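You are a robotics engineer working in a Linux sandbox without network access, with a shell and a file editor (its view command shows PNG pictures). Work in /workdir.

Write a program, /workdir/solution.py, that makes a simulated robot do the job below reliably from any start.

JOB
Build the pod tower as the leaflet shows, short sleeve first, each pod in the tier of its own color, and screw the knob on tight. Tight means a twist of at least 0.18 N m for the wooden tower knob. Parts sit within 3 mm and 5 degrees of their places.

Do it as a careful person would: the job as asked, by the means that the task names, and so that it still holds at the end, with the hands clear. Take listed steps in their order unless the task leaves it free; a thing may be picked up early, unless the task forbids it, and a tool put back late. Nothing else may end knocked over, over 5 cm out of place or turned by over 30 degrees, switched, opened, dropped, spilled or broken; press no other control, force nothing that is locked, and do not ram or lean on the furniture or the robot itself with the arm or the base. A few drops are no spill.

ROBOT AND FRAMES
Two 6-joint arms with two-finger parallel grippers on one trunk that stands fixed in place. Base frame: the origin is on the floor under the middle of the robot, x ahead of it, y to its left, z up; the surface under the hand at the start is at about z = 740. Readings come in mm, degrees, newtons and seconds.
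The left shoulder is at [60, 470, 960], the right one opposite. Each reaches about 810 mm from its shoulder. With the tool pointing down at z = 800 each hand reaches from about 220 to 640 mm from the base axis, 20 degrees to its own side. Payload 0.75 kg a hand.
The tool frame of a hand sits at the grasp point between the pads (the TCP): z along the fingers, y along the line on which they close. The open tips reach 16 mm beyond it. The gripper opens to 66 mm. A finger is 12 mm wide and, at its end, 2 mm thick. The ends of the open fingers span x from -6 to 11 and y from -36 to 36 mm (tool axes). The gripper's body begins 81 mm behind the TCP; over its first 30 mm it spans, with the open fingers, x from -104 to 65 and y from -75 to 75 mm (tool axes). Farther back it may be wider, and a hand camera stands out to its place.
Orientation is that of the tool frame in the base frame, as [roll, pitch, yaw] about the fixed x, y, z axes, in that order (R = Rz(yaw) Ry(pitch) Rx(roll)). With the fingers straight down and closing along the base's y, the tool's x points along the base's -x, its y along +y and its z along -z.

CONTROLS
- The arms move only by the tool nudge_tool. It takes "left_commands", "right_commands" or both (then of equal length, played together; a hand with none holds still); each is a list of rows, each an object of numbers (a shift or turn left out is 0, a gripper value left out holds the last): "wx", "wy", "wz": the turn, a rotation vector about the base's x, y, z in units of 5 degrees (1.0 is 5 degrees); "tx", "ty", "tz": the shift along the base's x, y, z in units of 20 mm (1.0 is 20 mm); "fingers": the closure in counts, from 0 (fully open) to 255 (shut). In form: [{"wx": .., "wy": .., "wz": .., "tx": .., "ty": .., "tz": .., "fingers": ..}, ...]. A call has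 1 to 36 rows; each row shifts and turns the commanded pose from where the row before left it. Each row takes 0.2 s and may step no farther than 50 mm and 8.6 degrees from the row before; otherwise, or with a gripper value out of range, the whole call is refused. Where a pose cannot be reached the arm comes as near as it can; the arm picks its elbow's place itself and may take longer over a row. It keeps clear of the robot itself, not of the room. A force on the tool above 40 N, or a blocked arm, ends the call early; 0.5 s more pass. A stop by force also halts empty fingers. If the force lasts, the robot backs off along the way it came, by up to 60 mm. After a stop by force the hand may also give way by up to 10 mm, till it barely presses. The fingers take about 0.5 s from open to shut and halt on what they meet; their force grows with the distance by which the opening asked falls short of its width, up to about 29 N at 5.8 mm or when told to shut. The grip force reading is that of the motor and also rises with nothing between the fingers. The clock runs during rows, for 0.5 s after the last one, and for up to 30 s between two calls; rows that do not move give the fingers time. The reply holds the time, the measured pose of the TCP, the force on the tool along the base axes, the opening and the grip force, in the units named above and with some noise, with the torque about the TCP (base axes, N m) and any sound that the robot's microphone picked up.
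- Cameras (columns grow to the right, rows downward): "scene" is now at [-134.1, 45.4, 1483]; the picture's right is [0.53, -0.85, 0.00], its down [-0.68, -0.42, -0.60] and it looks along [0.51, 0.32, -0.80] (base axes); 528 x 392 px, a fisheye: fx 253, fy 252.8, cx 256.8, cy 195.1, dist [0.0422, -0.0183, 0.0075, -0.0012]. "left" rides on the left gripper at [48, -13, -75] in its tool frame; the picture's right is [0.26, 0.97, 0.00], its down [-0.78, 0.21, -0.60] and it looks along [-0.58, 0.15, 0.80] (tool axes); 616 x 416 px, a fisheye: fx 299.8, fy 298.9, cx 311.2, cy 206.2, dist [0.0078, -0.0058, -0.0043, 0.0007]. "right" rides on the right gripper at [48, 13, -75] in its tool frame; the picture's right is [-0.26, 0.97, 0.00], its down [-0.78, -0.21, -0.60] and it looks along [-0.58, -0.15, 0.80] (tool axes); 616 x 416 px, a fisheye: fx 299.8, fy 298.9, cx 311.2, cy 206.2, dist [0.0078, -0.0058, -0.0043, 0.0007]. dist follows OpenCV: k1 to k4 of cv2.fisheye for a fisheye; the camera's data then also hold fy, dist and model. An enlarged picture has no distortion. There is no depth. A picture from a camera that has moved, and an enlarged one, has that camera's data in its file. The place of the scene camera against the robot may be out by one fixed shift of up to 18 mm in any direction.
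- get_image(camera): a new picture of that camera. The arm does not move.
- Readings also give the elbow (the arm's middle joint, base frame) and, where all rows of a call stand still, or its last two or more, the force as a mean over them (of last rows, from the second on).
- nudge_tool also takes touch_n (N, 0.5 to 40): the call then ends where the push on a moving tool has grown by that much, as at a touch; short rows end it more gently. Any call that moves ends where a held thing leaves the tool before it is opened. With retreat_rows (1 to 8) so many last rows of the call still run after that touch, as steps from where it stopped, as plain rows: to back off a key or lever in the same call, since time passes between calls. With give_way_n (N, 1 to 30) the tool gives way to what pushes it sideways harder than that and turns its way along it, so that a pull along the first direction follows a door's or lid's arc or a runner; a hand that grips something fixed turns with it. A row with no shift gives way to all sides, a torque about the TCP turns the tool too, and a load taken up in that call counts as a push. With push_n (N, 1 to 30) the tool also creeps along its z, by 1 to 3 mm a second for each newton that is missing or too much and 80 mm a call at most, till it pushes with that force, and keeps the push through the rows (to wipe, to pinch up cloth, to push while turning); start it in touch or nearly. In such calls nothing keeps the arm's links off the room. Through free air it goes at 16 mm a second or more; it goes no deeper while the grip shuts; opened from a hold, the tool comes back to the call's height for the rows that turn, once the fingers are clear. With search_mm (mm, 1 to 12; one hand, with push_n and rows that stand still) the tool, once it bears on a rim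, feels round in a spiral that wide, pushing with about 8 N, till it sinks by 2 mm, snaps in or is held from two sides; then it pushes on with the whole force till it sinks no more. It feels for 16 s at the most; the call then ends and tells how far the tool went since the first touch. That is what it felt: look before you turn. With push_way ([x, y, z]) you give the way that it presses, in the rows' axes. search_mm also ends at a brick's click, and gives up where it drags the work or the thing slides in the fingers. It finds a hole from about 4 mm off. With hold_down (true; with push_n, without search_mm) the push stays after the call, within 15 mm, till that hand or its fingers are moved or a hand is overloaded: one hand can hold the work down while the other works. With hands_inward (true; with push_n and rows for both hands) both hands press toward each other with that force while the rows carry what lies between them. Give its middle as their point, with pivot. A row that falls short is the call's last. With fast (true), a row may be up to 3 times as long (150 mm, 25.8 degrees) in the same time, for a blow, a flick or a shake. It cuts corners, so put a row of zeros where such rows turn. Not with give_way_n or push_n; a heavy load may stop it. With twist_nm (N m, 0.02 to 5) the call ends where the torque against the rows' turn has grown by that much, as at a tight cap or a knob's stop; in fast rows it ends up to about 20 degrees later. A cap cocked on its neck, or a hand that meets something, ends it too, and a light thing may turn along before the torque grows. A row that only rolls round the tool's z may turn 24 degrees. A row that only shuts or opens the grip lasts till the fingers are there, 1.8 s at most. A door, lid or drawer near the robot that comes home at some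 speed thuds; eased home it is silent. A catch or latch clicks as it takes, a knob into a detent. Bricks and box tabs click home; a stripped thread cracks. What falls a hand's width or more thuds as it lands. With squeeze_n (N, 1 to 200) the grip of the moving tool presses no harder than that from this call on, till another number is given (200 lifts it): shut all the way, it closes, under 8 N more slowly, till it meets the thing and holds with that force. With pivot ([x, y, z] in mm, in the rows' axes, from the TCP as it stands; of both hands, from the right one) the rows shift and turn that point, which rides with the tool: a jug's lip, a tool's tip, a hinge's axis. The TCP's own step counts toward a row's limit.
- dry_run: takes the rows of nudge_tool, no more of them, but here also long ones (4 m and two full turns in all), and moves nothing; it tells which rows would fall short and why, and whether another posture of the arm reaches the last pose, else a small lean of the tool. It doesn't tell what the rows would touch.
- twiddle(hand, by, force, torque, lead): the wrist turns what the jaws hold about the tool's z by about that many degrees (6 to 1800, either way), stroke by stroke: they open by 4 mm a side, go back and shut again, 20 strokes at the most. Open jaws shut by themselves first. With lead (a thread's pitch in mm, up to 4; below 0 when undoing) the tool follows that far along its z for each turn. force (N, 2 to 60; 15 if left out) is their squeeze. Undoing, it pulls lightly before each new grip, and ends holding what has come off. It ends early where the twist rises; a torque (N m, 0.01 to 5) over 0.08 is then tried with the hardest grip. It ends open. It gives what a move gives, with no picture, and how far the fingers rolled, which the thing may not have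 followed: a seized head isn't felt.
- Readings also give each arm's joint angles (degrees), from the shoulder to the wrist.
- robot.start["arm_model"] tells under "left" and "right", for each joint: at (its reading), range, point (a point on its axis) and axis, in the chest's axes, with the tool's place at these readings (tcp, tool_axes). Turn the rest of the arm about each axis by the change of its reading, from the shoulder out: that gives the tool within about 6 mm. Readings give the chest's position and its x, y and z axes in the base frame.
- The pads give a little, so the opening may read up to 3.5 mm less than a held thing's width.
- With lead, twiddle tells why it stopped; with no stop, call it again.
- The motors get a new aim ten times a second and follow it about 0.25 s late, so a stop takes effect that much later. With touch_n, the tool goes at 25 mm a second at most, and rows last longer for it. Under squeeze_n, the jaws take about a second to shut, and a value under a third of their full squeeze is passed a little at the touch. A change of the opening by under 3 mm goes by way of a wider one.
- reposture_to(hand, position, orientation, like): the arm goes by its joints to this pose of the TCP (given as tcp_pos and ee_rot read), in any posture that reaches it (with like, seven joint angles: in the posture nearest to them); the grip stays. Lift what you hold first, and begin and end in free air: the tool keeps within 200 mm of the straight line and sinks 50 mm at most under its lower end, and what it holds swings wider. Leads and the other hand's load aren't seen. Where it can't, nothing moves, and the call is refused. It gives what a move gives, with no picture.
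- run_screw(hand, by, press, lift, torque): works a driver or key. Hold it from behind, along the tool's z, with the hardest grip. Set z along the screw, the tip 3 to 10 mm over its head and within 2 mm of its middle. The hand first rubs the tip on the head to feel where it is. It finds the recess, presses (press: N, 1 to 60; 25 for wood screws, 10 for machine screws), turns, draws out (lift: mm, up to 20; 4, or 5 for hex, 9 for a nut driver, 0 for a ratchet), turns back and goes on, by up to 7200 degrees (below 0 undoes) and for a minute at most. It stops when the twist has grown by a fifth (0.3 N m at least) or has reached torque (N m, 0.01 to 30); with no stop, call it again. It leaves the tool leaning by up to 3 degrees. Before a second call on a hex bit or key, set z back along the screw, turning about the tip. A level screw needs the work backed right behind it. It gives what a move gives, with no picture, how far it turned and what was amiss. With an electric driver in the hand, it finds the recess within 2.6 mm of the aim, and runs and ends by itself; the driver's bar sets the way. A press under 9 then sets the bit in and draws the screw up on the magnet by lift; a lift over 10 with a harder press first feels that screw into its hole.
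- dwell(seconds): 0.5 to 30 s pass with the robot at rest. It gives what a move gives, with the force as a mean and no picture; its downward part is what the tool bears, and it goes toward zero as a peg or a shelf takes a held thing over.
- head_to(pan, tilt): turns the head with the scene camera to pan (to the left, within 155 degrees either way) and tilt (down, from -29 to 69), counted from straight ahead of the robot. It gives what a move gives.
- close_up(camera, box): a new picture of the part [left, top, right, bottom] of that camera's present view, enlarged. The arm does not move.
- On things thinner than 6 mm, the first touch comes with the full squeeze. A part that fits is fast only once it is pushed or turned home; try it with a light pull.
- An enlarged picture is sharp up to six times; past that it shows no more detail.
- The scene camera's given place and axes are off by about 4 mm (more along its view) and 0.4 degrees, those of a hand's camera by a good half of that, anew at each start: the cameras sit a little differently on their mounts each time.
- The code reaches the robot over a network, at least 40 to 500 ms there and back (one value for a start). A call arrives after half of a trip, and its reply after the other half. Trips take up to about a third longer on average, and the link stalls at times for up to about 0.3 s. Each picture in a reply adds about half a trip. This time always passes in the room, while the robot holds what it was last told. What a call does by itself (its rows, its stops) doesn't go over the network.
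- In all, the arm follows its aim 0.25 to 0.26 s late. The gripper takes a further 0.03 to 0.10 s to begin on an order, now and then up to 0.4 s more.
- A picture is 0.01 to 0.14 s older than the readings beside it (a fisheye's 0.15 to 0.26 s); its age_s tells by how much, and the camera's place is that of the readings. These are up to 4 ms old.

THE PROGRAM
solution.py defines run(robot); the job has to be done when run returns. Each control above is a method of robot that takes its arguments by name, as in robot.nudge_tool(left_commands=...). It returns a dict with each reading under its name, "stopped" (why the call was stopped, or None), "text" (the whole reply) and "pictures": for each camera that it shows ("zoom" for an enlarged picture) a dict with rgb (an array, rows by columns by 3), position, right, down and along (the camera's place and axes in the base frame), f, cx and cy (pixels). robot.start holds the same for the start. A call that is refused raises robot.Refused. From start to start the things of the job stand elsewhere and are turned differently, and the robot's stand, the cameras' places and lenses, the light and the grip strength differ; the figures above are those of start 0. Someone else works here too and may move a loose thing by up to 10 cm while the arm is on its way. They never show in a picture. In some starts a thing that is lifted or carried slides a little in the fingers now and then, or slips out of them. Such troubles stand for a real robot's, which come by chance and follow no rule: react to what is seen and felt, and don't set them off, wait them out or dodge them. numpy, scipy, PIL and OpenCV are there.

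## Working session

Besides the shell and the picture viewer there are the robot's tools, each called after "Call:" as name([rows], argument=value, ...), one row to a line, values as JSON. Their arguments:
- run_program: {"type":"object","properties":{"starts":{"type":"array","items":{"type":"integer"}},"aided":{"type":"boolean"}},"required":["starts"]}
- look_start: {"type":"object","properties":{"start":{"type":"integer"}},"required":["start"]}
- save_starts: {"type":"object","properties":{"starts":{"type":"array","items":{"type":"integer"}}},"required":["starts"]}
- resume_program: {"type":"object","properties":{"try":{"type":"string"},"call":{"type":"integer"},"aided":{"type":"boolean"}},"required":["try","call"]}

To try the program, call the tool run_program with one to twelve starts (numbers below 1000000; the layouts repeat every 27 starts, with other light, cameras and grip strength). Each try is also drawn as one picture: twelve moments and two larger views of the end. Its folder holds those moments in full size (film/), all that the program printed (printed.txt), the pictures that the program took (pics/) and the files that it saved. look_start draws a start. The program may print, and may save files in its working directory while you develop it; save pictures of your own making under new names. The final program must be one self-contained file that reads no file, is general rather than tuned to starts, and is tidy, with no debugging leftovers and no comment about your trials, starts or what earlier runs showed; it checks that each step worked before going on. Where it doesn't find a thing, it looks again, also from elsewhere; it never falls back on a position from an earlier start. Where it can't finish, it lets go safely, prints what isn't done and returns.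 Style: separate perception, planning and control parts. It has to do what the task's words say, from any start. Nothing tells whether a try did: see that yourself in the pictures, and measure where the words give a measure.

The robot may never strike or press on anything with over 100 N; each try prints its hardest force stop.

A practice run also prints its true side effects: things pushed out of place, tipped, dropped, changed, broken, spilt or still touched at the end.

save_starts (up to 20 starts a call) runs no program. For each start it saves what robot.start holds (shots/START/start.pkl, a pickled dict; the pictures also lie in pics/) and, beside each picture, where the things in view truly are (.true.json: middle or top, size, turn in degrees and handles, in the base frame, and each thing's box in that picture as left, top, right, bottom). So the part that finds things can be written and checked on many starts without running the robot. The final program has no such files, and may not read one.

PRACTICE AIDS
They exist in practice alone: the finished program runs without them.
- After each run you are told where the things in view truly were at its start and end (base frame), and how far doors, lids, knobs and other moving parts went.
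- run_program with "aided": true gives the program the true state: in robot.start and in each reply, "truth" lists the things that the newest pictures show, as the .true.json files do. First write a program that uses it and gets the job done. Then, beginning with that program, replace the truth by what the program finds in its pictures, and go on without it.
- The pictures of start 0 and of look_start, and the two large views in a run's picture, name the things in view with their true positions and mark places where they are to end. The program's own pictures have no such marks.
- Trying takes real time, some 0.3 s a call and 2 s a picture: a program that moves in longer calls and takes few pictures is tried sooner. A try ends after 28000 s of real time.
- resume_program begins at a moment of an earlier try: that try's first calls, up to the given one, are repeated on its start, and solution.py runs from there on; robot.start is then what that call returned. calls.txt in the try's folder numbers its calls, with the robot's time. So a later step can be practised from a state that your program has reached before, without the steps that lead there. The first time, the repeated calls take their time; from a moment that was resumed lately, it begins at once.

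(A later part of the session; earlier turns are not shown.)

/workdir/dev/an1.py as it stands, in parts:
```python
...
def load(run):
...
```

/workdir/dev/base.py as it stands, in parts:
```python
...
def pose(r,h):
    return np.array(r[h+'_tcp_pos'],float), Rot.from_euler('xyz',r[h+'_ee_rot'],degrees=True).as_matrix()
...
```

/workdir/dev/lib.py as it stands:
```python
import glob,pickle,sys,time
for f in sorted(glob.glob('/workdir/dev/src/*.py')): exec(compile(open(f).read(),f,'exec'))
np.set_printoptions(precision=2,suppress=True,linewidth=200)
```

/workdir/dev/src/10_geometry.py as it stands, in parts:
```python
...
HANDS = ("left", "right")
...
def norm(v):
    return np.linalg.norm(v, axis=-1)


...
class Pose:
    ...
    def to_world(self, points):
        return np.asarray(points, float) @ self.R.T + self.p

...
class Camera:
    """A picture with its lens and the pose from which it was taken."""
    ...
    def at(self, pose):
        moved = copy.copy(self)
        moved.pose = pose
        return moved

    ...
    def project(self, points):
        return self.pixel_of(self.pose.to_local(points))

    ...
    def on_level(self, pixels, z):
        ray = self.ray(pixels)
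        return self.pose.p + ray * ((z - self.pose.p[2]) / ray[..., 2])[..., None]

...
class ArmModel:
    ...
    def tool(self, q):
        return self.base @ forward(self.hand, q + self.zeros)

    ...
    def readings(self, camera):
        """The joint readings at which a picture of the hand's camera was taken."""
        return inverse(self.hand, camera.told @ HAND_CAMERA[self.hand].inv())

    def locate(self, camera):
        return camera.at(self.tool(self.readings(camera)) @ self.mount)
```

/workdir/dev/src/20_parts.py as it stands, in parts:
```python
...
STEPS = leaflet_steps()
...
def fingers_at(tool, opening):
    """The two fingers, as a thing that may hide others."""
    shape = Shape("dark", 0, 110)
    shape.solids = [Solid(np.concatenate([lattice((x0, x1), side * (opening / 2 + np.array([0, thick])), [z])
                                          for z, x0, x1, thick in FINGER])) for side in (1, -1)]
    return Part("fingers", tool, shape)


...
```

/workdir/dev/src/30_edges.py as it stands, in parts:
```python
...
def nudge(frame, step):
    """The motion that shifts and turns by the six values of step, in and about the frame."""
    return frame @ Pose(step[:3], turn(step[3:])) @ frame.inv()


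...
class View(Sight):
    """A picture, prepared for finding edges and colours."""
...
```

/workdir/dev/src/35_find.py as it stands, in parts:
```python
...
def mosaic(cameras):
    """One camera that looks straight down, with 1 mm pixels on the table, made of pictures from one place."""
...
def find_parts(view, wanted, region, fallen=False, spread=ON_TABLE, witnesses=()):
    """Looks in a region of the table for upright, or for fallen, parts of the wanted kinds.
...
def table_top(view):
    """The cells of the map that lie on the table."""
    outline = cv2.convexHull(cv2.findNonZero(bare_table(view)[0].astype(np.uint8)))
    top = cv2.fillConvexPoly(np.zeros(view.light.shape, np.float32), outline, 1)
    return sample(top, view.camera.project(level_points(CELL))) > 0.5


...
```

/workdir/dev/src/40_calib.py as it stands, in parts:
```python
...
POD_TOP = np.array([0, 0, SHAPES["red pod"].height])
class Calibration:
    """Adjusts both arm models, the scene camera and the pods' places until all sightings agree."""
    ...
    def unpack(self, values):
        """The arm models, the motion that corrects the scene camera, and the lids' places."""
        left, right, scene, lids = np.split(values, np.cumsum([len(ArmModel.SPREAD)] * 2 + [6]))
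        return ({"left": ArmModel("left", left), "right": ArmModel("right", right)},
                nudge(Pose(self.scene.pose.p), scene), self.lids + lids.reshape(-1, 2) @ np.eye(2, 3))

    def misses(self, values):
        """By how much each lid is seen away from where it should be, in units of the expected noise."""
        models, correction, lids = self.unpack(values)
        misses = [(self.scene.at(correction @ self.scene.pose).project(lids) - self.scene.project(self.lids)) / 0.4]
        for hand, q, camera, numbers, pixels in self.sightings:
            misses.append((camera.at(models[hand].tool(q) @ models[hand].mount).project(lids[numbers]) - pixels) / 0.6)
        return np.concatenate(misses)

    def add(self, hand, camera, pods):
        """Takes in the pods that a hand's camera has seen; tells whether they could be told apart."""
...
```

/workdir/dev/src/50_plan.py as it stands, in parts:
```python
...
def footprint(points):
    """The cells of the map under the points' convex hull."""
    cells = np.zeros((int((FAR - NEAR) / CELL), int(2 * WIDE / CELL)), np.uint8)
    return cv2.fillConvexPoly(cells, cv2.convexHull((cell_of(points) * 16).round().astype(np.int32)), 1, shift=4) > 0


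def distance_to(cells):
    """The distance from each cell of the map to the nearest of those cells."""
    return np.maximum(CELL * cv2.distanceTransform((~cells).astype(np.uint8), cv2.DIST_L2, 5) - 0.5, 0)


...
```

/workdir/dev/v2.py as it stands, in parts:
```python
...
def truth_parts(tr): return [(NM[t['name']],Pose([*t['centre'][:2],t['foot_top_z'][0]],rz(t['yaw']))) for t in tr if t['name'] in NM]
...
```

Call:
run_program(starts=[10,11,12,13,14,15], aided=true)

```text
start 10: the program ran to its end; ended at 214 s after 77 calls; force stops 0; side effects: none; picture: runs/021_start10/film.png
truly, at the start (base frame, mm): pod tower foot middle [548.0, 72.0, 824.0], turned 160.0 degrees; short spacer sleeve middle [312.0, 1.0, 754.0], turned -94.0 degrees; red tower tier middle [586.0, 353.0, 752.0], turned 65.0 degrees; dark roast pod middle [414.0, 232.0, 762.0], turned -81.0 degrees; dark roast pod middle [346.0, -162.0, 762.0], turned 60.0 degrees; dark roast pod middle [430.0, -195.0, 762.0], turned 80.0 degrees; dark roast pod middle [444.0, 393.0, 762.0], turned -178.0 degrees; long spacer sleeve middle [439.0, 72.0, 767.0], turned -102.0 degrees; green tower tier middle [575.0, -181.0, 752.0], turned -30.0 degrees; decaf pod middle [396.0, -66.0, 762.0], turned -134.0 degrees; decaf pod middle [338.0, 428.0, 762.0], turned -13.0 degrees; decaf pod middle [314.0, -85.0, 762.0], turned 103.0 degrees; decaf pod middle [461.0, -332.0, 762.0], turned 160.0 degrees; brass ferrule middle [342.0, -340.0, 746.0], turned 158.0 degrees; wooden tower knob middle [557.0, -54.0, 757.0], turned -168.0 degrees; whole shallot middle [372.0, -451.0, 755.0], turned -20.0 degrees
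truly, at the end (base frame, mm): pod tower foot middle [548.0, 72.0, 824.0], turned 160.0 degrees; short spacer sleeve middle [312.0, 1.0, 754.0], turned -94.0 degrees; red tower tier middle [586.0, 353.0, 752.0], turned 65.0 degrees; dark roast pod middle [414.0, 232.0, 762.0], turned -81.0 degrees; dark roast pod middle [346.0, -162.0, 762.0], turned 60.0 degrees; dark roast pod middle [430.0, -195.0, 762.0], turned 80.0 degrees; dark roast pod middle [444.0, 393.0, 762.0], turned -178.0 degrees; long spacer sleeve middle [439.0, 72.0, 767.0], turned -102.0 degrees; green tower tier middle [575.0, -181.0, 752.0], turned -30.0 degrees; decaf pod middle [396.0, -66.0, 762.0], turned -134.0 degrees; decaf pod middle [338.0, 428.0, 762.0], turned -13.0 degrees; decaf pod middle [314.0, -85.0, 762.0], turned 103.0 degrees; decaf pod middle [461.0, -332.0, 762.0], turned 160.0 degrees; brass ferrule middle [342.0, -340.0, 746.0], turned 158.0 degrees; wooden tower knob middle [557.0, -54.0, 757.0], turned -168.0 degrees; whole shallot middle [372.0, -451.0, 755.0], turned -20.0 degrees

start 11: the program ran to its end; ended at 193 s after 74 calls; force stops 0; side effects: none; picture: runs/021_start11/film.png
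truly, at the start (base frame, mm): pod tower foot middle [583.0, 76.0, 824.0], turned -79.0 degrees; short spacer sleeve middle [356.0, 133.0, 754.0], turned 38.0 degrees; red tower tier middle [599.0, 320.0, 752.0], turned -149.0 degrees; dark roast pod middle [392.0, 243.0, 762.0], turned 90.0 degrees; dark roast pod middle [401.0, -134.0, 762.0], turned 3.0 degrees; dark roast pod middle [507.0, -230.0, 762.0], turned 175.0 degrees; dark roast pod middle [466.0, 362.0, 762.0], turned 136.0 degrees; long spacer sleeve middle [483.0, 189.0, 767.0], turned 51.0 degrees; green tower tier middle [580.0, -80.0, 752.0], turned 91.0 degrees; decaf pod middle [393.0, -246.0, 762.0], turned -82.0 degrees; decaf pod middle [366.0, 327.0, 762.0], turned -12.0 degrees; decaf pod middle [440.0, 109.0, 762.0], turned -73.0 degrees; decaf pod middle [333.0, 60.0, 762.0], turned 140.0 degrees; brass ferrule middle [469.0, -81.0, 746.0], turned 171.0 degrees; wooden tower knob middle [449.0, 13.0, 757.0], turned 27.0 degrees; whole shallot middle [372.0, -451.0, 755.0], turned -20.0 degrees
truly, at the end (base frame, mm): pod tower foot middle [583.0, 76.0, 824.0], turned -79.0 degrees; short spacer sleeve middle [356.0, 133.0, 754.0], turned 38.0 degrees; red tower tier middle [599.0, 320.0, 752.0], turned -149.0 degrees; dark roast pod middle [392.0, 243.0, 762.0], turned 90.0 degrees; dark roast pod middle [401.0, -134.0, 762.0], turned 3.0 degrees; dark roast pod middle [507.0, -230.0, 762.0], turned 175.0 degrees; dark roast pod middle [466.0, 362.0, 762.0], turned 136.0 degrees; long spacer sleeve middle [483.0, 189.0, 767.0], turned 51.0 degrees; green tower tier middle [580.0, -80.0, 752.0], turned 91.0 degrees; decaf pod middle [393.0, -246.0, 762.0], turned -82.0 degrees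; decaf pod middle [366.0, 327.0, 762.0], turned -12.0 degrees; decaf pod middle [440.0, 109.0, 762.0], turned -73.0 degrees; decaf pod middle [333.0, 60.0, 762.0], turned 140.0 degrees; brass ferrule middle [469.0, -81.0, 746.0], turned 171.0 degrees; wooden tower knob middle [449.0, 13.0, 757.0], turned 27.0 degrees; whole shallot middle [372.0, -451.0, 755.0], turned -20.0 degrees

start 12: the program ran to its end; ended at 183 s after 74 calls; force stops 0; side effects: none; picture: runs/021_start12/film.png
truly, at the start (base frame, mm): pod tower foot middle [533.0, -74.0, 824.0], turned -164.0 degrees; short spacer sleeve middle [432.0, 65.0, 754.0], turned 44.0 degrees; red tower tier middle [560.0, 150.0, 752.0], turned 1.0 degrees; dark roast pod middle [354.0, 61.0, 762.0], turned 88.0 degrees; dark roast pod middle [290.0, -238.0, 762.0], turned 33.0 degrees; dark roast pod middle [378.0, -254.0, 762.0], turned 38.0 degrees; dark roast pod middle [309.0, 360.0, 762.0], turned -104.0 degrees; long spacer sleeve middle [288.0, 227.0, 767.0], turned -68.0 degrees; green tower tier middle [531.0, -298.0, 752.0], turned -151.0 degrees; decaf pod middle [380.0, -49.0, 762.0], turned 161.0 degrees; decaf pod middle [587.0, 262.0, 762.0], turned -109.0 degrees; decaf pod middle [413.0, 182.0, 762.0], turned 132.0 degrees; decaf pod middle [304.0, -366.0, 762.0], turned -10.0 degrees; brass ferrule middle [280.0, -39.0, 746.0], turned 173.0 degrees; wooden tower knob middle [361.0, -124.0, 757.0], turned -47.0 degrees; whole shallot middle [322.0, -501.0, 755.0], turned -20.0 degrees
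truly, at the end (base frame, mm): pod tower foot middle [533.0, -74.0, 824.0], turned -164.0 degrees; short spacer sleeve middle [432.0, 65.0, 754.0], turned 44.0 degrees; red tower tier middle [560.0, 150.0, 752.0], turned 1.0 degrees; dark roast pod middle [354.0, 61.0, 762.0], turned 88.0 degrees; dark roast pod middle [290.0, -238.0, 762.0], turned 33.0 degrees; dark roast pod middle [378.0, -254.0, 762.0], turned 38.0 degrees; dark roast pod middle [309.0, 360.0, 762.0], turned -104.0 degrees; long spacer sleeve middle [288.0, 227.0, 767.0], turned -68.0 degrees; green tower tier middle [531.0, -298.0, 752.0], turned -151.0 degrees; decaf pod middle [380.0, -49.0, 762.0], turned 161.0 degrees; decaf pod middle [587.0, 262.0, 762.0], turned -109.0 degrees; decaf pod middle [413.0, 182.0, 762.0], turned 132.0 degrees; decaf pod middle [304.0, -366.0, 762.0], turned -10.0 degrees; brass ferrule middle [280.0, -39.0, 746.0], turned 173.0 degrees; wooden tower knob middle [361.0, -124.0, 757.0], turned -47.0 degrees; whole shallot middle [322.0, -501.0, 755.0], turned -20.0 degrees

start 13: the program ran to its end; ended at 199 s after 77 calls; force stops 0; side effects: none; picture: runs/021_start13/film.png
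truly, at the start (base frame, mm): pod tower foot middle [437.0, 146.0, 824.0], turned 179.0 degrees; short spacer sleeve middle [581.0, 138.0, 754.0], turned 96.0 degrees; red tower tier middle [594.0, 277.0, 752.0], turned 0.0 degrees; dark roast pod middle [434.0, -80.0, 762.0], turned -127.0 degrees; dark roast pod middle [563.0, -199.0, 762.0], turned -150.0 degrees; dark roast pod middle [389.0, -171.0, 762.0], turned -57.0 degrees; dark roast pod middle [312.0, 80.0, 762.0], turned -46.0 degrees; long spacer sleeve middle [363.0, -44.0, 767.0], turned -178.0 degrees; green tower tier middle [580.0, -62.0, 752.0], turned 75.0 degrees; decaf pod middle [312.0, -124.0, 762.0], turned 71.0 degrees; decaf pod middle [378.0, 484.0, 762.0], turned 8.0 degrees; decaf pod middle [453.0, 433.0, 762.0], turned 69.0 degrees; decaf pod middle [523.0, -293.0, 762.0], turned -147.0 degrees; brass ferrule middle [597.0, 81.0, 746.0], turned 130.0 degrees; wooden tower knob middle [464.0, 302.0, 757.0], turned 129.0 degrees; whole shallot middle [372.0, -401.0, 755.0], turned -20.0 degrees
truly, at the end (base frame, mm): pod tower foot middle [437.0, 146.0, 824.0], turned 179.0 degrees; short spacer sleeve middle [581.0, 138.0, 754.0], turned 96.0 degrees; red tower tier middle [594.0, 277.0, 752.0], turned 0.0 degrees; dark roast pod middle [434.0, -80.0, 762.0], turned -127.0 degrees; dark roast pod middle [563.0, -199.0, 762.0], turned -150.0 degrees; dark roast pod middle [389.0, -171.0, 762.0], turned -57.0 degrees; dark roast pod middle [312.0, 80.0, 762.0], turned -46.0 degrees; long spacer sleeve middle [363.0, -44.0, 767.0], turned -178.0 degrees; green tower tier middle [580.0, -62.0, 752.0], turned 75.0 degrees; decaf pod middle [312.0, -124.0, 762.0], turned 71.0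 degrees; decaf pod middle [378.0, 484.0, 762.0], turned 8.0 degrees; decaf pod middle [453.0, 433.0, 762.0], turned 69.0 degrees; decaf pod middle [523.0, -293.0, 762.0], turned -147.0 degrees; brass ferrule middle [597.0, 81.0, 746.0], turned 130.0 degrees; wooden tower knob middle [464.0, 302.0, 757.0], turned 129.0 degrees; brown mailer left front ear middle [343.0, -584.0, 741.0], turned to -0.0 degrees (shut 90.0, open 0.0)
truly, parts that move: brown mailer left front ear turns from 90 (shut) to 0 (open) degrees: -0 at the start, -0 to -0 on the way, -0 at the end; brown mailer left wall top turns from 90 (shut) to 0 (open) degrees: 0 at the start, 0 to 0 on the way, 0 at the end

start 14: the program ran to its end; ended at 192 s after 76 calls; force stops 0; side effects: none; picture: runs/021_start14/film.png
truly, at the start (base frame, mm): pod tower foot middle [461.0, -52.0, 824.0], turned -93.0 degrees; short spacer sleeve middle [641.0, -179.0, 754.0], turned 19.0 degrees; red tower tier middle [541.0, 115.0, 752.0], turned -72.0 degrees; dark roast pod middle [659.0, 240.0, 762.0], turned -78.0 degrees; dark roast pod middle [350.0, -263.0, 762.0], turned 11.0 degrees; dark roast pod middle [408.0, -165.0, 762.0], turned -98.0 degrees; dark roast pod middle [314.0, 16.0, 762.0], turned 83.0 degrees; long spacer sleeve middle [311.0, -118.0, 767.0], turned 148.0 degrees; green tower tier middle [591.0, -316.0, 752.0], turned 1.0 degrees; decaf pod middle [576.0, -155.0, 762.0], turned -155.0 degrees; decaf pod middle [490.0, 305.0, 762.0], turned -100.0 degrees; decaf pod middle [369.0, 88.0, 762.0], turned 89.0 degrees; decaf pod middle [369.0, -360.0, 762.0], turned 135.0 degrees; brass ferrule middle [416.0, -242.0, 746.0], turned 2.0 degrees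; wooden tower knob middle [606.0, -18.0, 757.0], turned -72.0 degrees; whole shallot middle [372.0, -551.0, 755.0], turned -20.0 degrees
truly, at the end (base frame, mm): pod tower foot middle [461.0, -52.0, 824.0], turned -93.0 degrees; short spacer sleeve middle [641.0, -179.0, 754.0], turned 19.0 degrees; red tower tier middle [541.0, 115.0, 752.0], turned -72.0 degrees; dark roast pod middle [659.0, 240.0, 762.0], turned -78.0 degrees; dark roast pod middle [350.0, -263.0, 762.0], turned 11.0 degrees; dark roast pod middle [408.0, -165.0, 762.0], turned -98.0 degrees; dark roast pod middle [314.0, 16.0, 762.0], turned 83.0 degrees; long spacer sleeve middle [311.0, -118.0, 767.0], turned 148.0 degrees; green tower tier middle [591.0, -316.0, 752.0], turned 1.0 degrees; decaf pod middle [576.0, -155.0, 762.0], turned -155.0 degrees; decaf pod middle [490.0, 305.0, 762.0], turned -100.0 degrees; decaf pod middle [369.0, 88.0, 762.0], turned 89.0 degrees; decaf pod middle [369.0, -360.0, 762.0], turned 135.0 degrees; brass ferrule middle [416.0, -242.0, 746.0], turned 2.0 degrees; wooden tower knob middle [606.0, -18.0, 757.0], turned -72.0 degrees; whole shallot middle [372.0, -551.0, 755.0], turned -20.0 degrees

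start 15: the program ran to its end; ended at 208 s after 77 calls; force stops 0; side effects: none; picture: runs/021_start15/film.png
truly, at the start (base frame, mm): pod tower foot middle [577.0, -117.0, 824.0], turned -166.0 degrees; short spacer sleeve middle [457.0, -186.0, 754.0], turned -141.0 degrees; red tower tier middle [572.0, 202.0, 752.0], turned 0.0 degrees; dark roast pod middle [430.0, 303.0, 762.0], turned -4.0 degrees; dark roast pod middle [630.0, -352.0, 762.0], turned 76.0 degrees; dark roast pod middle [318.0, -354.0, 762.0], turned 134.0 degrees; dark roast pod middle [423.0, 223.0, 762.0], turned -175.0 degrees; long spacer sleeve middle [312.0, 40.0, 767.0], turned -176.0 degrees; green tower tier middle [512.0, -286.0, 752.0], turned -175.0 degrees; decaf pod middle [349.0, -103.0, 762.0], turned 16.0 degrees; decaf pod middle [321.0, 230.0, 762.0], turned 95.0 degrees; decaf pod middle [371.0, 53.0, 762.0], turned -55.0 degrees; decaf pod middle [491.0, -414.0, 762.0], turned -50.0 degrees; brass ferrule middle [310.0, -194.0, 746.0], turned -65.0 degrees; wooden tower knob middle [566.0, 43.0, 757.0], turned 87.0 degrees; whole shallot middle [372.0, -551.0, 755.0], turned -20.0 degrees
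truly, at the end (base frame, mm): pod tower foot middle [577.0, -117.0, 824.0], turned -166.0 degrees; short spacer sleeve middle [457.0, -186.0, 754.0], turned -141.0 degrees; red tower tier middle [572.0, 202.0, 752.0], turned 0.0 degrees; dark roast pod middle [430.0, 303.0, 762.0], turned -4.0 degrees; dark roast pod middle [630.0, -352.0, 762.0], turned 76.0 degrees; dark roast pod middle [318.0, -354.0, 762.0], turned 134.0 degrees; dark roast pod middle [423.0, 223.0, 762.0], turned -175.0 degrees; long spacer sleeve middle [312.0, 40.0, 767.0], turned -176.0 degrees; green tower tier middle [512.0, -286.0, 752.0], turned -175.0 degrees; decaf pod middle [349.0, -103.0, 762.0], turned 16.0 degrees; decaf pod middle [321.0, 230.0, 762.0], turned 95.0 degrees; decaf pod middle [371.0, 53.0, 762.0], turned -55.0 degrees; decaf pod middle [491.0, -414.0, 762.0], turned -50.0 degrees; brass ferrule middle [310.0, -194.0, 746.0], turned -65.0 degrees; wooden tower knob middle [566.0, 43.0, 757.0], turned 87.0 degrees; whole shallot middle [372.0, -551.0, 755.0], turned -20.0 degrees
```

```bash
cd /workdir; cat > dev/v7.py <<'E'
exec(open('/workdir/dev/v2.py').read().split("if __name__")[0])
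ALL=['foot']+[k for k,s in STEPS for _ in s]
PODS=[k for k in ALL if k.endswith('pod')]
LOOSE=(8,8,8,2,2,5)
N=int(sys.argv[1])
for s in map(int,sys.argv[2:]):
    out=pickle.load(open(f'/workdir/runs/021_start{s}/survey.pkl','rb')); log=pickle.load(open(f'/workdir/runs/021_start{s}/cal.pkl','rb'))
    v=View(mosaic([Camera(p) for p,t in out])); table=table_top(v); parts=find_parts(v,ALL,distance_to(table)<15)
    pods=[p for p in parts if p.kind.endswith('pod')]; cal=Calibration(v.camera,pods); t0=time.time(); info=[]; held=[]; tf=0
    region=distance_to(np.any([footprint(p.corners) for p in pods],0))<70
    for i,(h,p,tr) in enumerate(log):
        m=cal.unpack(cal.values)[0][h]; cam=m.locate(Camera(p)); t1=time.time()
        hv=View(cam,[fingers_at(m.tool(m.readings(cam)),66)]); f=find_parts(hv,PODS,region,spread=LOOSE); tf+=time.time()-t1
        if i%10<N: ok=cal.add(h,cam,f); info.append('%d/%d'%(len(cal.sightings[-1][3]) if ok else 0,len(f)))
        else: held.append((h,cam,f))
    models,corr,lids=cal.unpack(cal.values); mis=norm(cal.misses(cal.values))
    tr=[q.p[:2] for k,q in truth_parts(out[0][1]) if k.endswith('pod')]; e=np.array([min((l[:2]-t for t in tr),key=norm) for l in lids])
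    print(s,len(parts),' '.join(info),'t %.1f find %.1f'%(time.time()-t0,tf),'miss med %.2f max %.1f'%(np.median(mis),mis.max()),'lid err mean',e.mean(0),'sd',e.std(0),'scene',cal.values[34:40])
    for h in HANDS:
        res=[]
        for hh,cam,f in held:
            if hh!=h or len(f)<3: continue
            px=cam.project(np.array([p.pose.to_world(POD_TOP) for p in f])); c=models[h].locate(cam); P=c.on_level(px,784); L=lids[norm(P[:,None]-lids).argmin(1)]
            r=least_squares(lambda x:np.r_[(c.at(nudge(c.pose,x)@c.pose).project(L)-px).ravel()/0.4,x[:3]/5,x[3:]/1],np.zeros(6),loss='soft_l1').x
            t=models[h].tool(models[h].readings(cam)); res.append(np.r_[nudge(c.pose,r).to_world(t.p)-t.p,norm(r[3:])])
        print('   ',h,cal.values[:17] if h=='left' else cal.values[17:34],'\n       held-out',*np.round(res,1))
E
python dev/v7.py 6 10 11 12 13 14 15
```

```text
10 15 4/4 5/5 3/3 4/4 0/0 5/5 5/5 5/5 8/8 3/3 5/5 5/5 t 7.3 find 5.1 miss med 0.36 max 0.9 lid err mean [5.45 2.78] sd [1.28 0.98] scene [-2.69  5.53 -5.15  0.06  0.16  0.35]
    left [ 1.03  0.09  0.15 -4.18 -0.1   0.1   3.9  -2.1   1.01  0.24 -0.23 -0.08 -2.69 -3.21  0.09 -0.26  0.02] 
       held-out [-1.3  0.3 -0.   0.5] [ 0.1 -0.1  0.6  0.3] [-0.6  0.1  1.5  0.1] [ 0.1  0.1 -0.2  0.1]
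    right [ 0.36  0.55 -0.04 -0.15 -2.75 -0.25 -2.58  0.2   0.3   0.15 -0.28  1.06 -0.14 -0.93 -0.13 -0.24  0.  ] 
       held-out [ 0.4 -0.5  0.   0.1] [-0.8 -0.3  0.4  0.2] [-0.1  0.2  0.4  0.2] [-0.4  0.   0.5  0.1]
11 15 5/5 7/7 7/7 8/8 3/3 0/2 5/5 7/7 3/3 5/5 7/7 4/4 t 6.8 find 4.5 miss med 0.30 max 2.2 lid err mean [-6.42 -2.09] sd [0.27 0.45] scene [ 2.85 -2.35  3.21 -0.27  0.01 -0.14]
    left [-0.62 -0.07 -0.11  3.26  1.31  4.17 -1.92  3.4   0.18 -0.24 -0.05  1.62  1.17 -0.75 -0.16  0.01 -0.04] 
       held-out [ 0.8 -0.5  0.   0.2] [-0.1 -0.8 -0.   0.2] [ 0.2  0.1 -0.1  0.1] [ 0.  -0.5  0.   0.2]
    right [-0.4   0.14 -0.15  0.87  2.7   2.53  0.93 -2.36  0.62 -0.08 -0.    2.06  1.14 -2.43  0.09 -0.42  0.01] 
       held-out [-0.9  0.1 -0.7  0.1] [-0.2  0.3  0.1  0.1] [ 0.9 -0.2  0.7  0.3] [ 0.1 -0.2 -0.5  0.1]
12 15 5/5 3/3 4/4 3/3 4/4 6/6 4/4 6/6 3/3 5/5 4/4 3/3 t 7.1 find 4.6 miss med 0.28 max 0.7 lid err mean [2.45 4.05] sd [1.93 0.84] scene [ -0.39 -12.21  -2.26   0.02   0.19  -0.01]
    left [ 0.42 -0.37  0.06 -2.41  0.68  1.5   0.9   0.49 -1.14  0.11  0.19  1.13  2.56 -1.33 -0.07  0.05 -0.03] 
       held-out [ 0.1  0.4 -1.   0.2] [ 0.6 -0.6 -1.2  0.5] [ 0.1 -1.2 -0.3  0.3]
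    right [ 1.92  0.32  0.04 -4.44 -1.94 -4.94 -0.38  3.   -0.52  0.14 -0.17 -0.43  0.18 -3.11  0.07 -0.14 -0.03] 
       held-out [ 0.1 -0.2  0.5  0. ] [-0.1  0.6  0.9  0.1] [-0.2 -0.3  0.9  0.1] [-0.2 -0.1  0.5  0.2]
13 15 6/6 3/3 5/5 4/4 5/5 4/4 4/4 6/6 6/6 5/5 5/5 5/5 t 7.1 find 4.8 miss med 0.24 max 1.1 lid err mean [ 0.8  -0.03] sd [0.39 0.37] scene [-8.66  6.82  5.35 -0.05 -0.4   0.12]
    left [ 0.78  0.06 -0.09 -2.44  0.1  -1.18  1.52 -1.7  -0.65 -0.05  0.02  3.76 -0.3  -3.39 -0.14 -0.    0.  ] 
       held-out [-0.  -0.5  0.4  0.2] [ 0.2 -0.2  0.2  0.1] [ 0.2 -1.   0.8  0.1]
    right [-0.1  -0.33 -0.17  0.18  0.3  -0.21  0.01 -0.29 -1.27 -0.    0.42 -2.13 -0.64  1.25  0.06 -0.09 -0.  ] 
       held-out [ 0.4 -0.1  0.8  0.2] [-0.8  0.6 -0.2  0.2] [ 0.4 -0.6  1.2  0.2] [-0.4 -0.2  0.4  0.1]
14 14 6/6 0/2 4/4 4/4 3/3 3/3 5/5 3/3 5/5 6/6 6/6 6/6 t 6.4 find 4.2 miss med 0.25 max 0.9 lid err mean [-1.24 -0.7 ] sd [0.35 0.46] scene [ 2.27 -0.64  2.58 -0.14  0.16 -0.15]
    left [-0.27  0.2  -0.31  0.77  0.41 -1.85 -1.62 -0.2   0.65 -0.04  0.03 -1.18  1.6   1.12  0.03 -0.03 -0.  ] 
       held-out [-0.9  0.4 -0.3  0.1] [-0.5 -0.5 -0.1  0.1]
    right [ 0.26 -0.27 -0.21 -1.09  0.95  3.19  1.08  0.66 -0.08 -0.13  0.31  2.26  1.15 -2.29 -0.33  0.04  0.01] 
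       held-out [ 0.1  0.3 -0.8  0.1] [-0.3  0.1  0.5  0. ] [-0.1  0.3 -0.4  0. ] [0.2 0.1 0.9 0.1]
15 15 5/5 4/4 4/4 3/3 5/5 5/5 4/4 3/3 3/3 4/4 3/3 4/4 t 6.9 find 4.2 miss med 0.27 max 0.8 lid err mean [-0.73  0.44] sd [0.74 0.41] scene [ 11.87   0.04 -12.45   0.02   0.01   0.42]
    left [-0.26 -0.2   0.2   0.33  1.55 -0.54  3.12 -0.97 -0.15  0.07 -0.06  4.88 -2.73 -3.95 -0.05 -0.02  0.02] 
       held-out [-0.3  0.1 -0.2  0.1] [ 0.1  0.7 -0.2  0.1]
    right [ 0.43 -0.3   0.   -0.63 -1.99  0.73 -5.8   0.56 -1.37 -0.08  0.2  -1.39 -0.93  3.33  0.09 -0.17  0.01] 
       held-out [-0.4 -0.4  0.1  0.1] [ 0.2 -0.  -0.3  0.1] [ 0.  -0.4  0.3  0.1] [ 0.  -0.3 -0.1  0.1]
```

```bash
cd /workdir; grep -v "pod tower foot" runs/019_start49/printed.txt | cut -c1-170 | tail -n 52 | grep -v "^\[" | head -60
```

```text
back [433.47  92.55 923.85] F [0.9, -1.4, 0.1] T [0.03, 0.03, -0.03] w 46.2 0.0 
regrip [434.84  92.53 928.55] F [-2.64, 2.13, 1.69] T [0.19, -0.07, 0.04] w 32.3 25.2 
turn [435.04  92.22 928.15] F [-1.1, 0.9, 2.1] T [0.05, -0.05, -0.17] w 32.3 24.7 stopped in row 3 (left hand): the torque grew by the amount asked; the commanded pose is
   truth wooden tower knob [435.0, 93.0, 912.0] 48.0 0 [895.0, 929.0]
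t: 460.8
left_tcp_pos: [432.4, 91.1, 929.4]
left_ee_rot: [178.2, -2.7, -74.0]
left_ft_force: [-1.1, 0.9, 2.1]
left_ft_torque: [0.05, -0.05, -0.17]
left_grip_width: 32.3
left_gripper_force: 24.7
left_joint angles: [44.4, 36.9, 0.0, 59.7, 3.0, 81.8, 149.9]
left_elbow: [223.1, 311.0, 1163.9]
right_tcp_pos: [295.6, -523.4, 1058.8]
right_ee_rot: [-178.1, 1.0, 176.9]
right_ft_force: [0.7, 0.5, 0.0]
right_ft_torque: [0.03, 0.01, 0.0]
right_grip_width: 65.9
right_gripper_force: 0.0
right_joint angles: [-11.3, -23.1, 0.0, 113.3, -1.8, 88.6, -8.2]
right_elbow: [-1.1, -458.1, 1259.0]
left joints allow a turn about the tool's z of: [320.0, -20.0]
chest position: [-0.2, -0.0, 959.9]
chest axes: [[1.0, 0.0, 0.0001], [0.0, 1.0, 0.0], [-0.0001, 0.0, 1.0]]
head pan, tilt: [0.0, 45.1]
stopped in row 3 (left hand): the torque grew by the amount asked; the commanded pose is now the measured one
more [435.03  92.22 928.24] F [-1.51, 1.61, -0.44] T [0.0, -0.09, 0.06] w 32.3 24.8 
   truth wooden tower knob [435.0, 93.0, 912.0] 49.0 0 [895.0, 929.0]
more [435.03  92.22 928.24] F [-1.29, 1.2, -0.59] T [-0.03, -0.05, 0.06] w 32.3 25.0 
   truth wooden tower knob [435.0, 93.0, 912.0] 49.0 0 [895.0, 929.0]
more [435.03  92.22 928.24] F [-1.44, 1.49, -0.68] T [-0.04, -0.02, 0.08] w 32.3 25.0 
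   truth wooden tower knob [435.0, 93.0, 912.0] 49.0 0 [895.0, 929.0]
more [434.93  92.23 928.24] F [-1.8, 1.43, -1.39] T [-0.1, -0.09, 0.14] w 32.3 25.2 
   truth wooden tower knob [435.0, 93.0, 912.0] 47.0 0 [895.0, 929.0]
more [435.03  92.23 928.23] F [-0.86, 0.0, -0.58] T [0.01, -0.1, 0.13] w 32.3 25.3 
   truth wooden tower knob [435.0, 93.0, 912.0] 45.0 0 [895.0, 929.0]
more [435.03  92.22 928.24] F [0.19, -0.35, 1.05] T [0.04, 0.11, 0.18] w 32.3 25.0 
   truth wooden tower knob [435.0, 93.0, 912.0] 42.0 0 [895.0, 929.0]
more [435.04  92.22 928.24] F [-0.09, -0.74, 0.8] T [0.01, 0.22, 0.25] w 32.3 24.8 
   truth wooden tower knob [435.0, 93.0, 912.0] 40.0 0 [895.0, 929.0]
more [435.13  92.12 928.23] F [1.02, -2.15, 2.55] T [0.02, 0.22, 0.34] w 32.3 25.6 
   truth wooden tower knob [435.0, 93.0, 912.0] 38.0 0 [895.0, 929.0]
   truth wooden tower knob [435.0, 93.0, 912.0] 39.0 0 [895.0, 929.0]
```

```bash
cd /workdir; grep -E "^(turn|back)|knob" runs/019_start49/printed.txt | cut -c1-130 | head -24
```

```text
   truth wooden tower knob [436.0, 93.0, 922.0] -65.0 0 [905.0, 939.0]
turn [436.87  91.59 931.79] F [3.9, -2.5, 5.3] T [-0.32, 0.08, 0.01] w 32.3 24.6 
   truth wooden tower knob [435.0, 93.0, 918.0] 136.0 0 [901.0, 935.0]
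back [436.05  92.81 926.8 ] F [-0.5, 1.7, -0.8] T [-0.03, -0.09, -0.03] w 46.4 0.0 
turn [434.65  93.23 932.03] F [0.2, 0.3, 0.6] T [-0.32, -0.03, 0.01] w 32.5 24.8 
   truth wooden tower knob [435.0, 93.0, 918.0] 176.0 0 [901.0, 935.0]
back [433.43  93.47 929.2 ] F [0.9, -1.1, 0.0] T [-0.04, -0.06, 0.02] w 46.6 0.1 
turn [434.96  92.72 931.65] F [-2.4, 1.2, 3.8] T [-0.24, 0.15, -0.01] w 32.3 24.8 
   truth wooden tower knob [435.0, 93.0, 917.0] -145.0 0 [900.0, 934.0]
back [434.58  93.63 930.78] F [-0.3, -0.5, 0.0] T [0.09, 0.06, -0.02] w 46.4 0.1 
turn [435.6   92.93 931.15] F [-0.9, 0.9, 5.6] T [-0.07, 0.16, 0.03] w 32.3 24.8 
   truth wooden tower knob [435.0, 93.0, 916.0] -105.0 0 [899.0, 933.0]
back [434.23  93.35 929.41] F [0.2, -0.4, -0.4] T [0.07, 0.06, 0.03] w 46.2 0.1 
turn [435.7   92.73 931.25] F [-1.6, 1.2, 3.2] T [-0.13, 0.08, 0.04] w 32.5 24.9 
   truth wooden tower knob [435.0, 93.0, 915.0] -64.0 0 [898.0, 932.0]
back [435.91  92.93 928.7 ] F [0.9, -0.2, 1.3] T [-0.02, 0.01, 0.0] w 46.4 0.0 
turn [434.92  93.25 927.12] F [-0.1, 0.0, 3.2] T [0.21, 0.03, 0.05] w 32.5 25.0 
   truth wooden tower knob [435.0, 93.0, 914.0] -24.0 0 [897.0, 931.0]
back [434.44  94.77 926.46] F [-0.5, 1.3, 0.0] T [0.06, -0.01, -0.02] w 46.6 0.1 
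turn [435.27  93.23 927.16] F [1.5, 0.4, 1.5] T [-0.25, -0.04, 0.02] w 32.3 24.1 
   truth wooden tower knob [435.0, 93.0, 913.0] 16.0 0 [896.0, 930.0]
back [433.17  92.46 924.94] F [0.4, -0.4, -0.5] T [0.03, 0.07, 0.06] w 46.4 0.1 
turn [434.29  92.43 926.08] F [-0.3, 0.7, 1.4] T [-0.29, 0.19, 0.19] w 32.3 25.5 
   truth wooden tower knob [434.0, 93.0, 912.0] 55.0 0 [895.0, 929.0]
```

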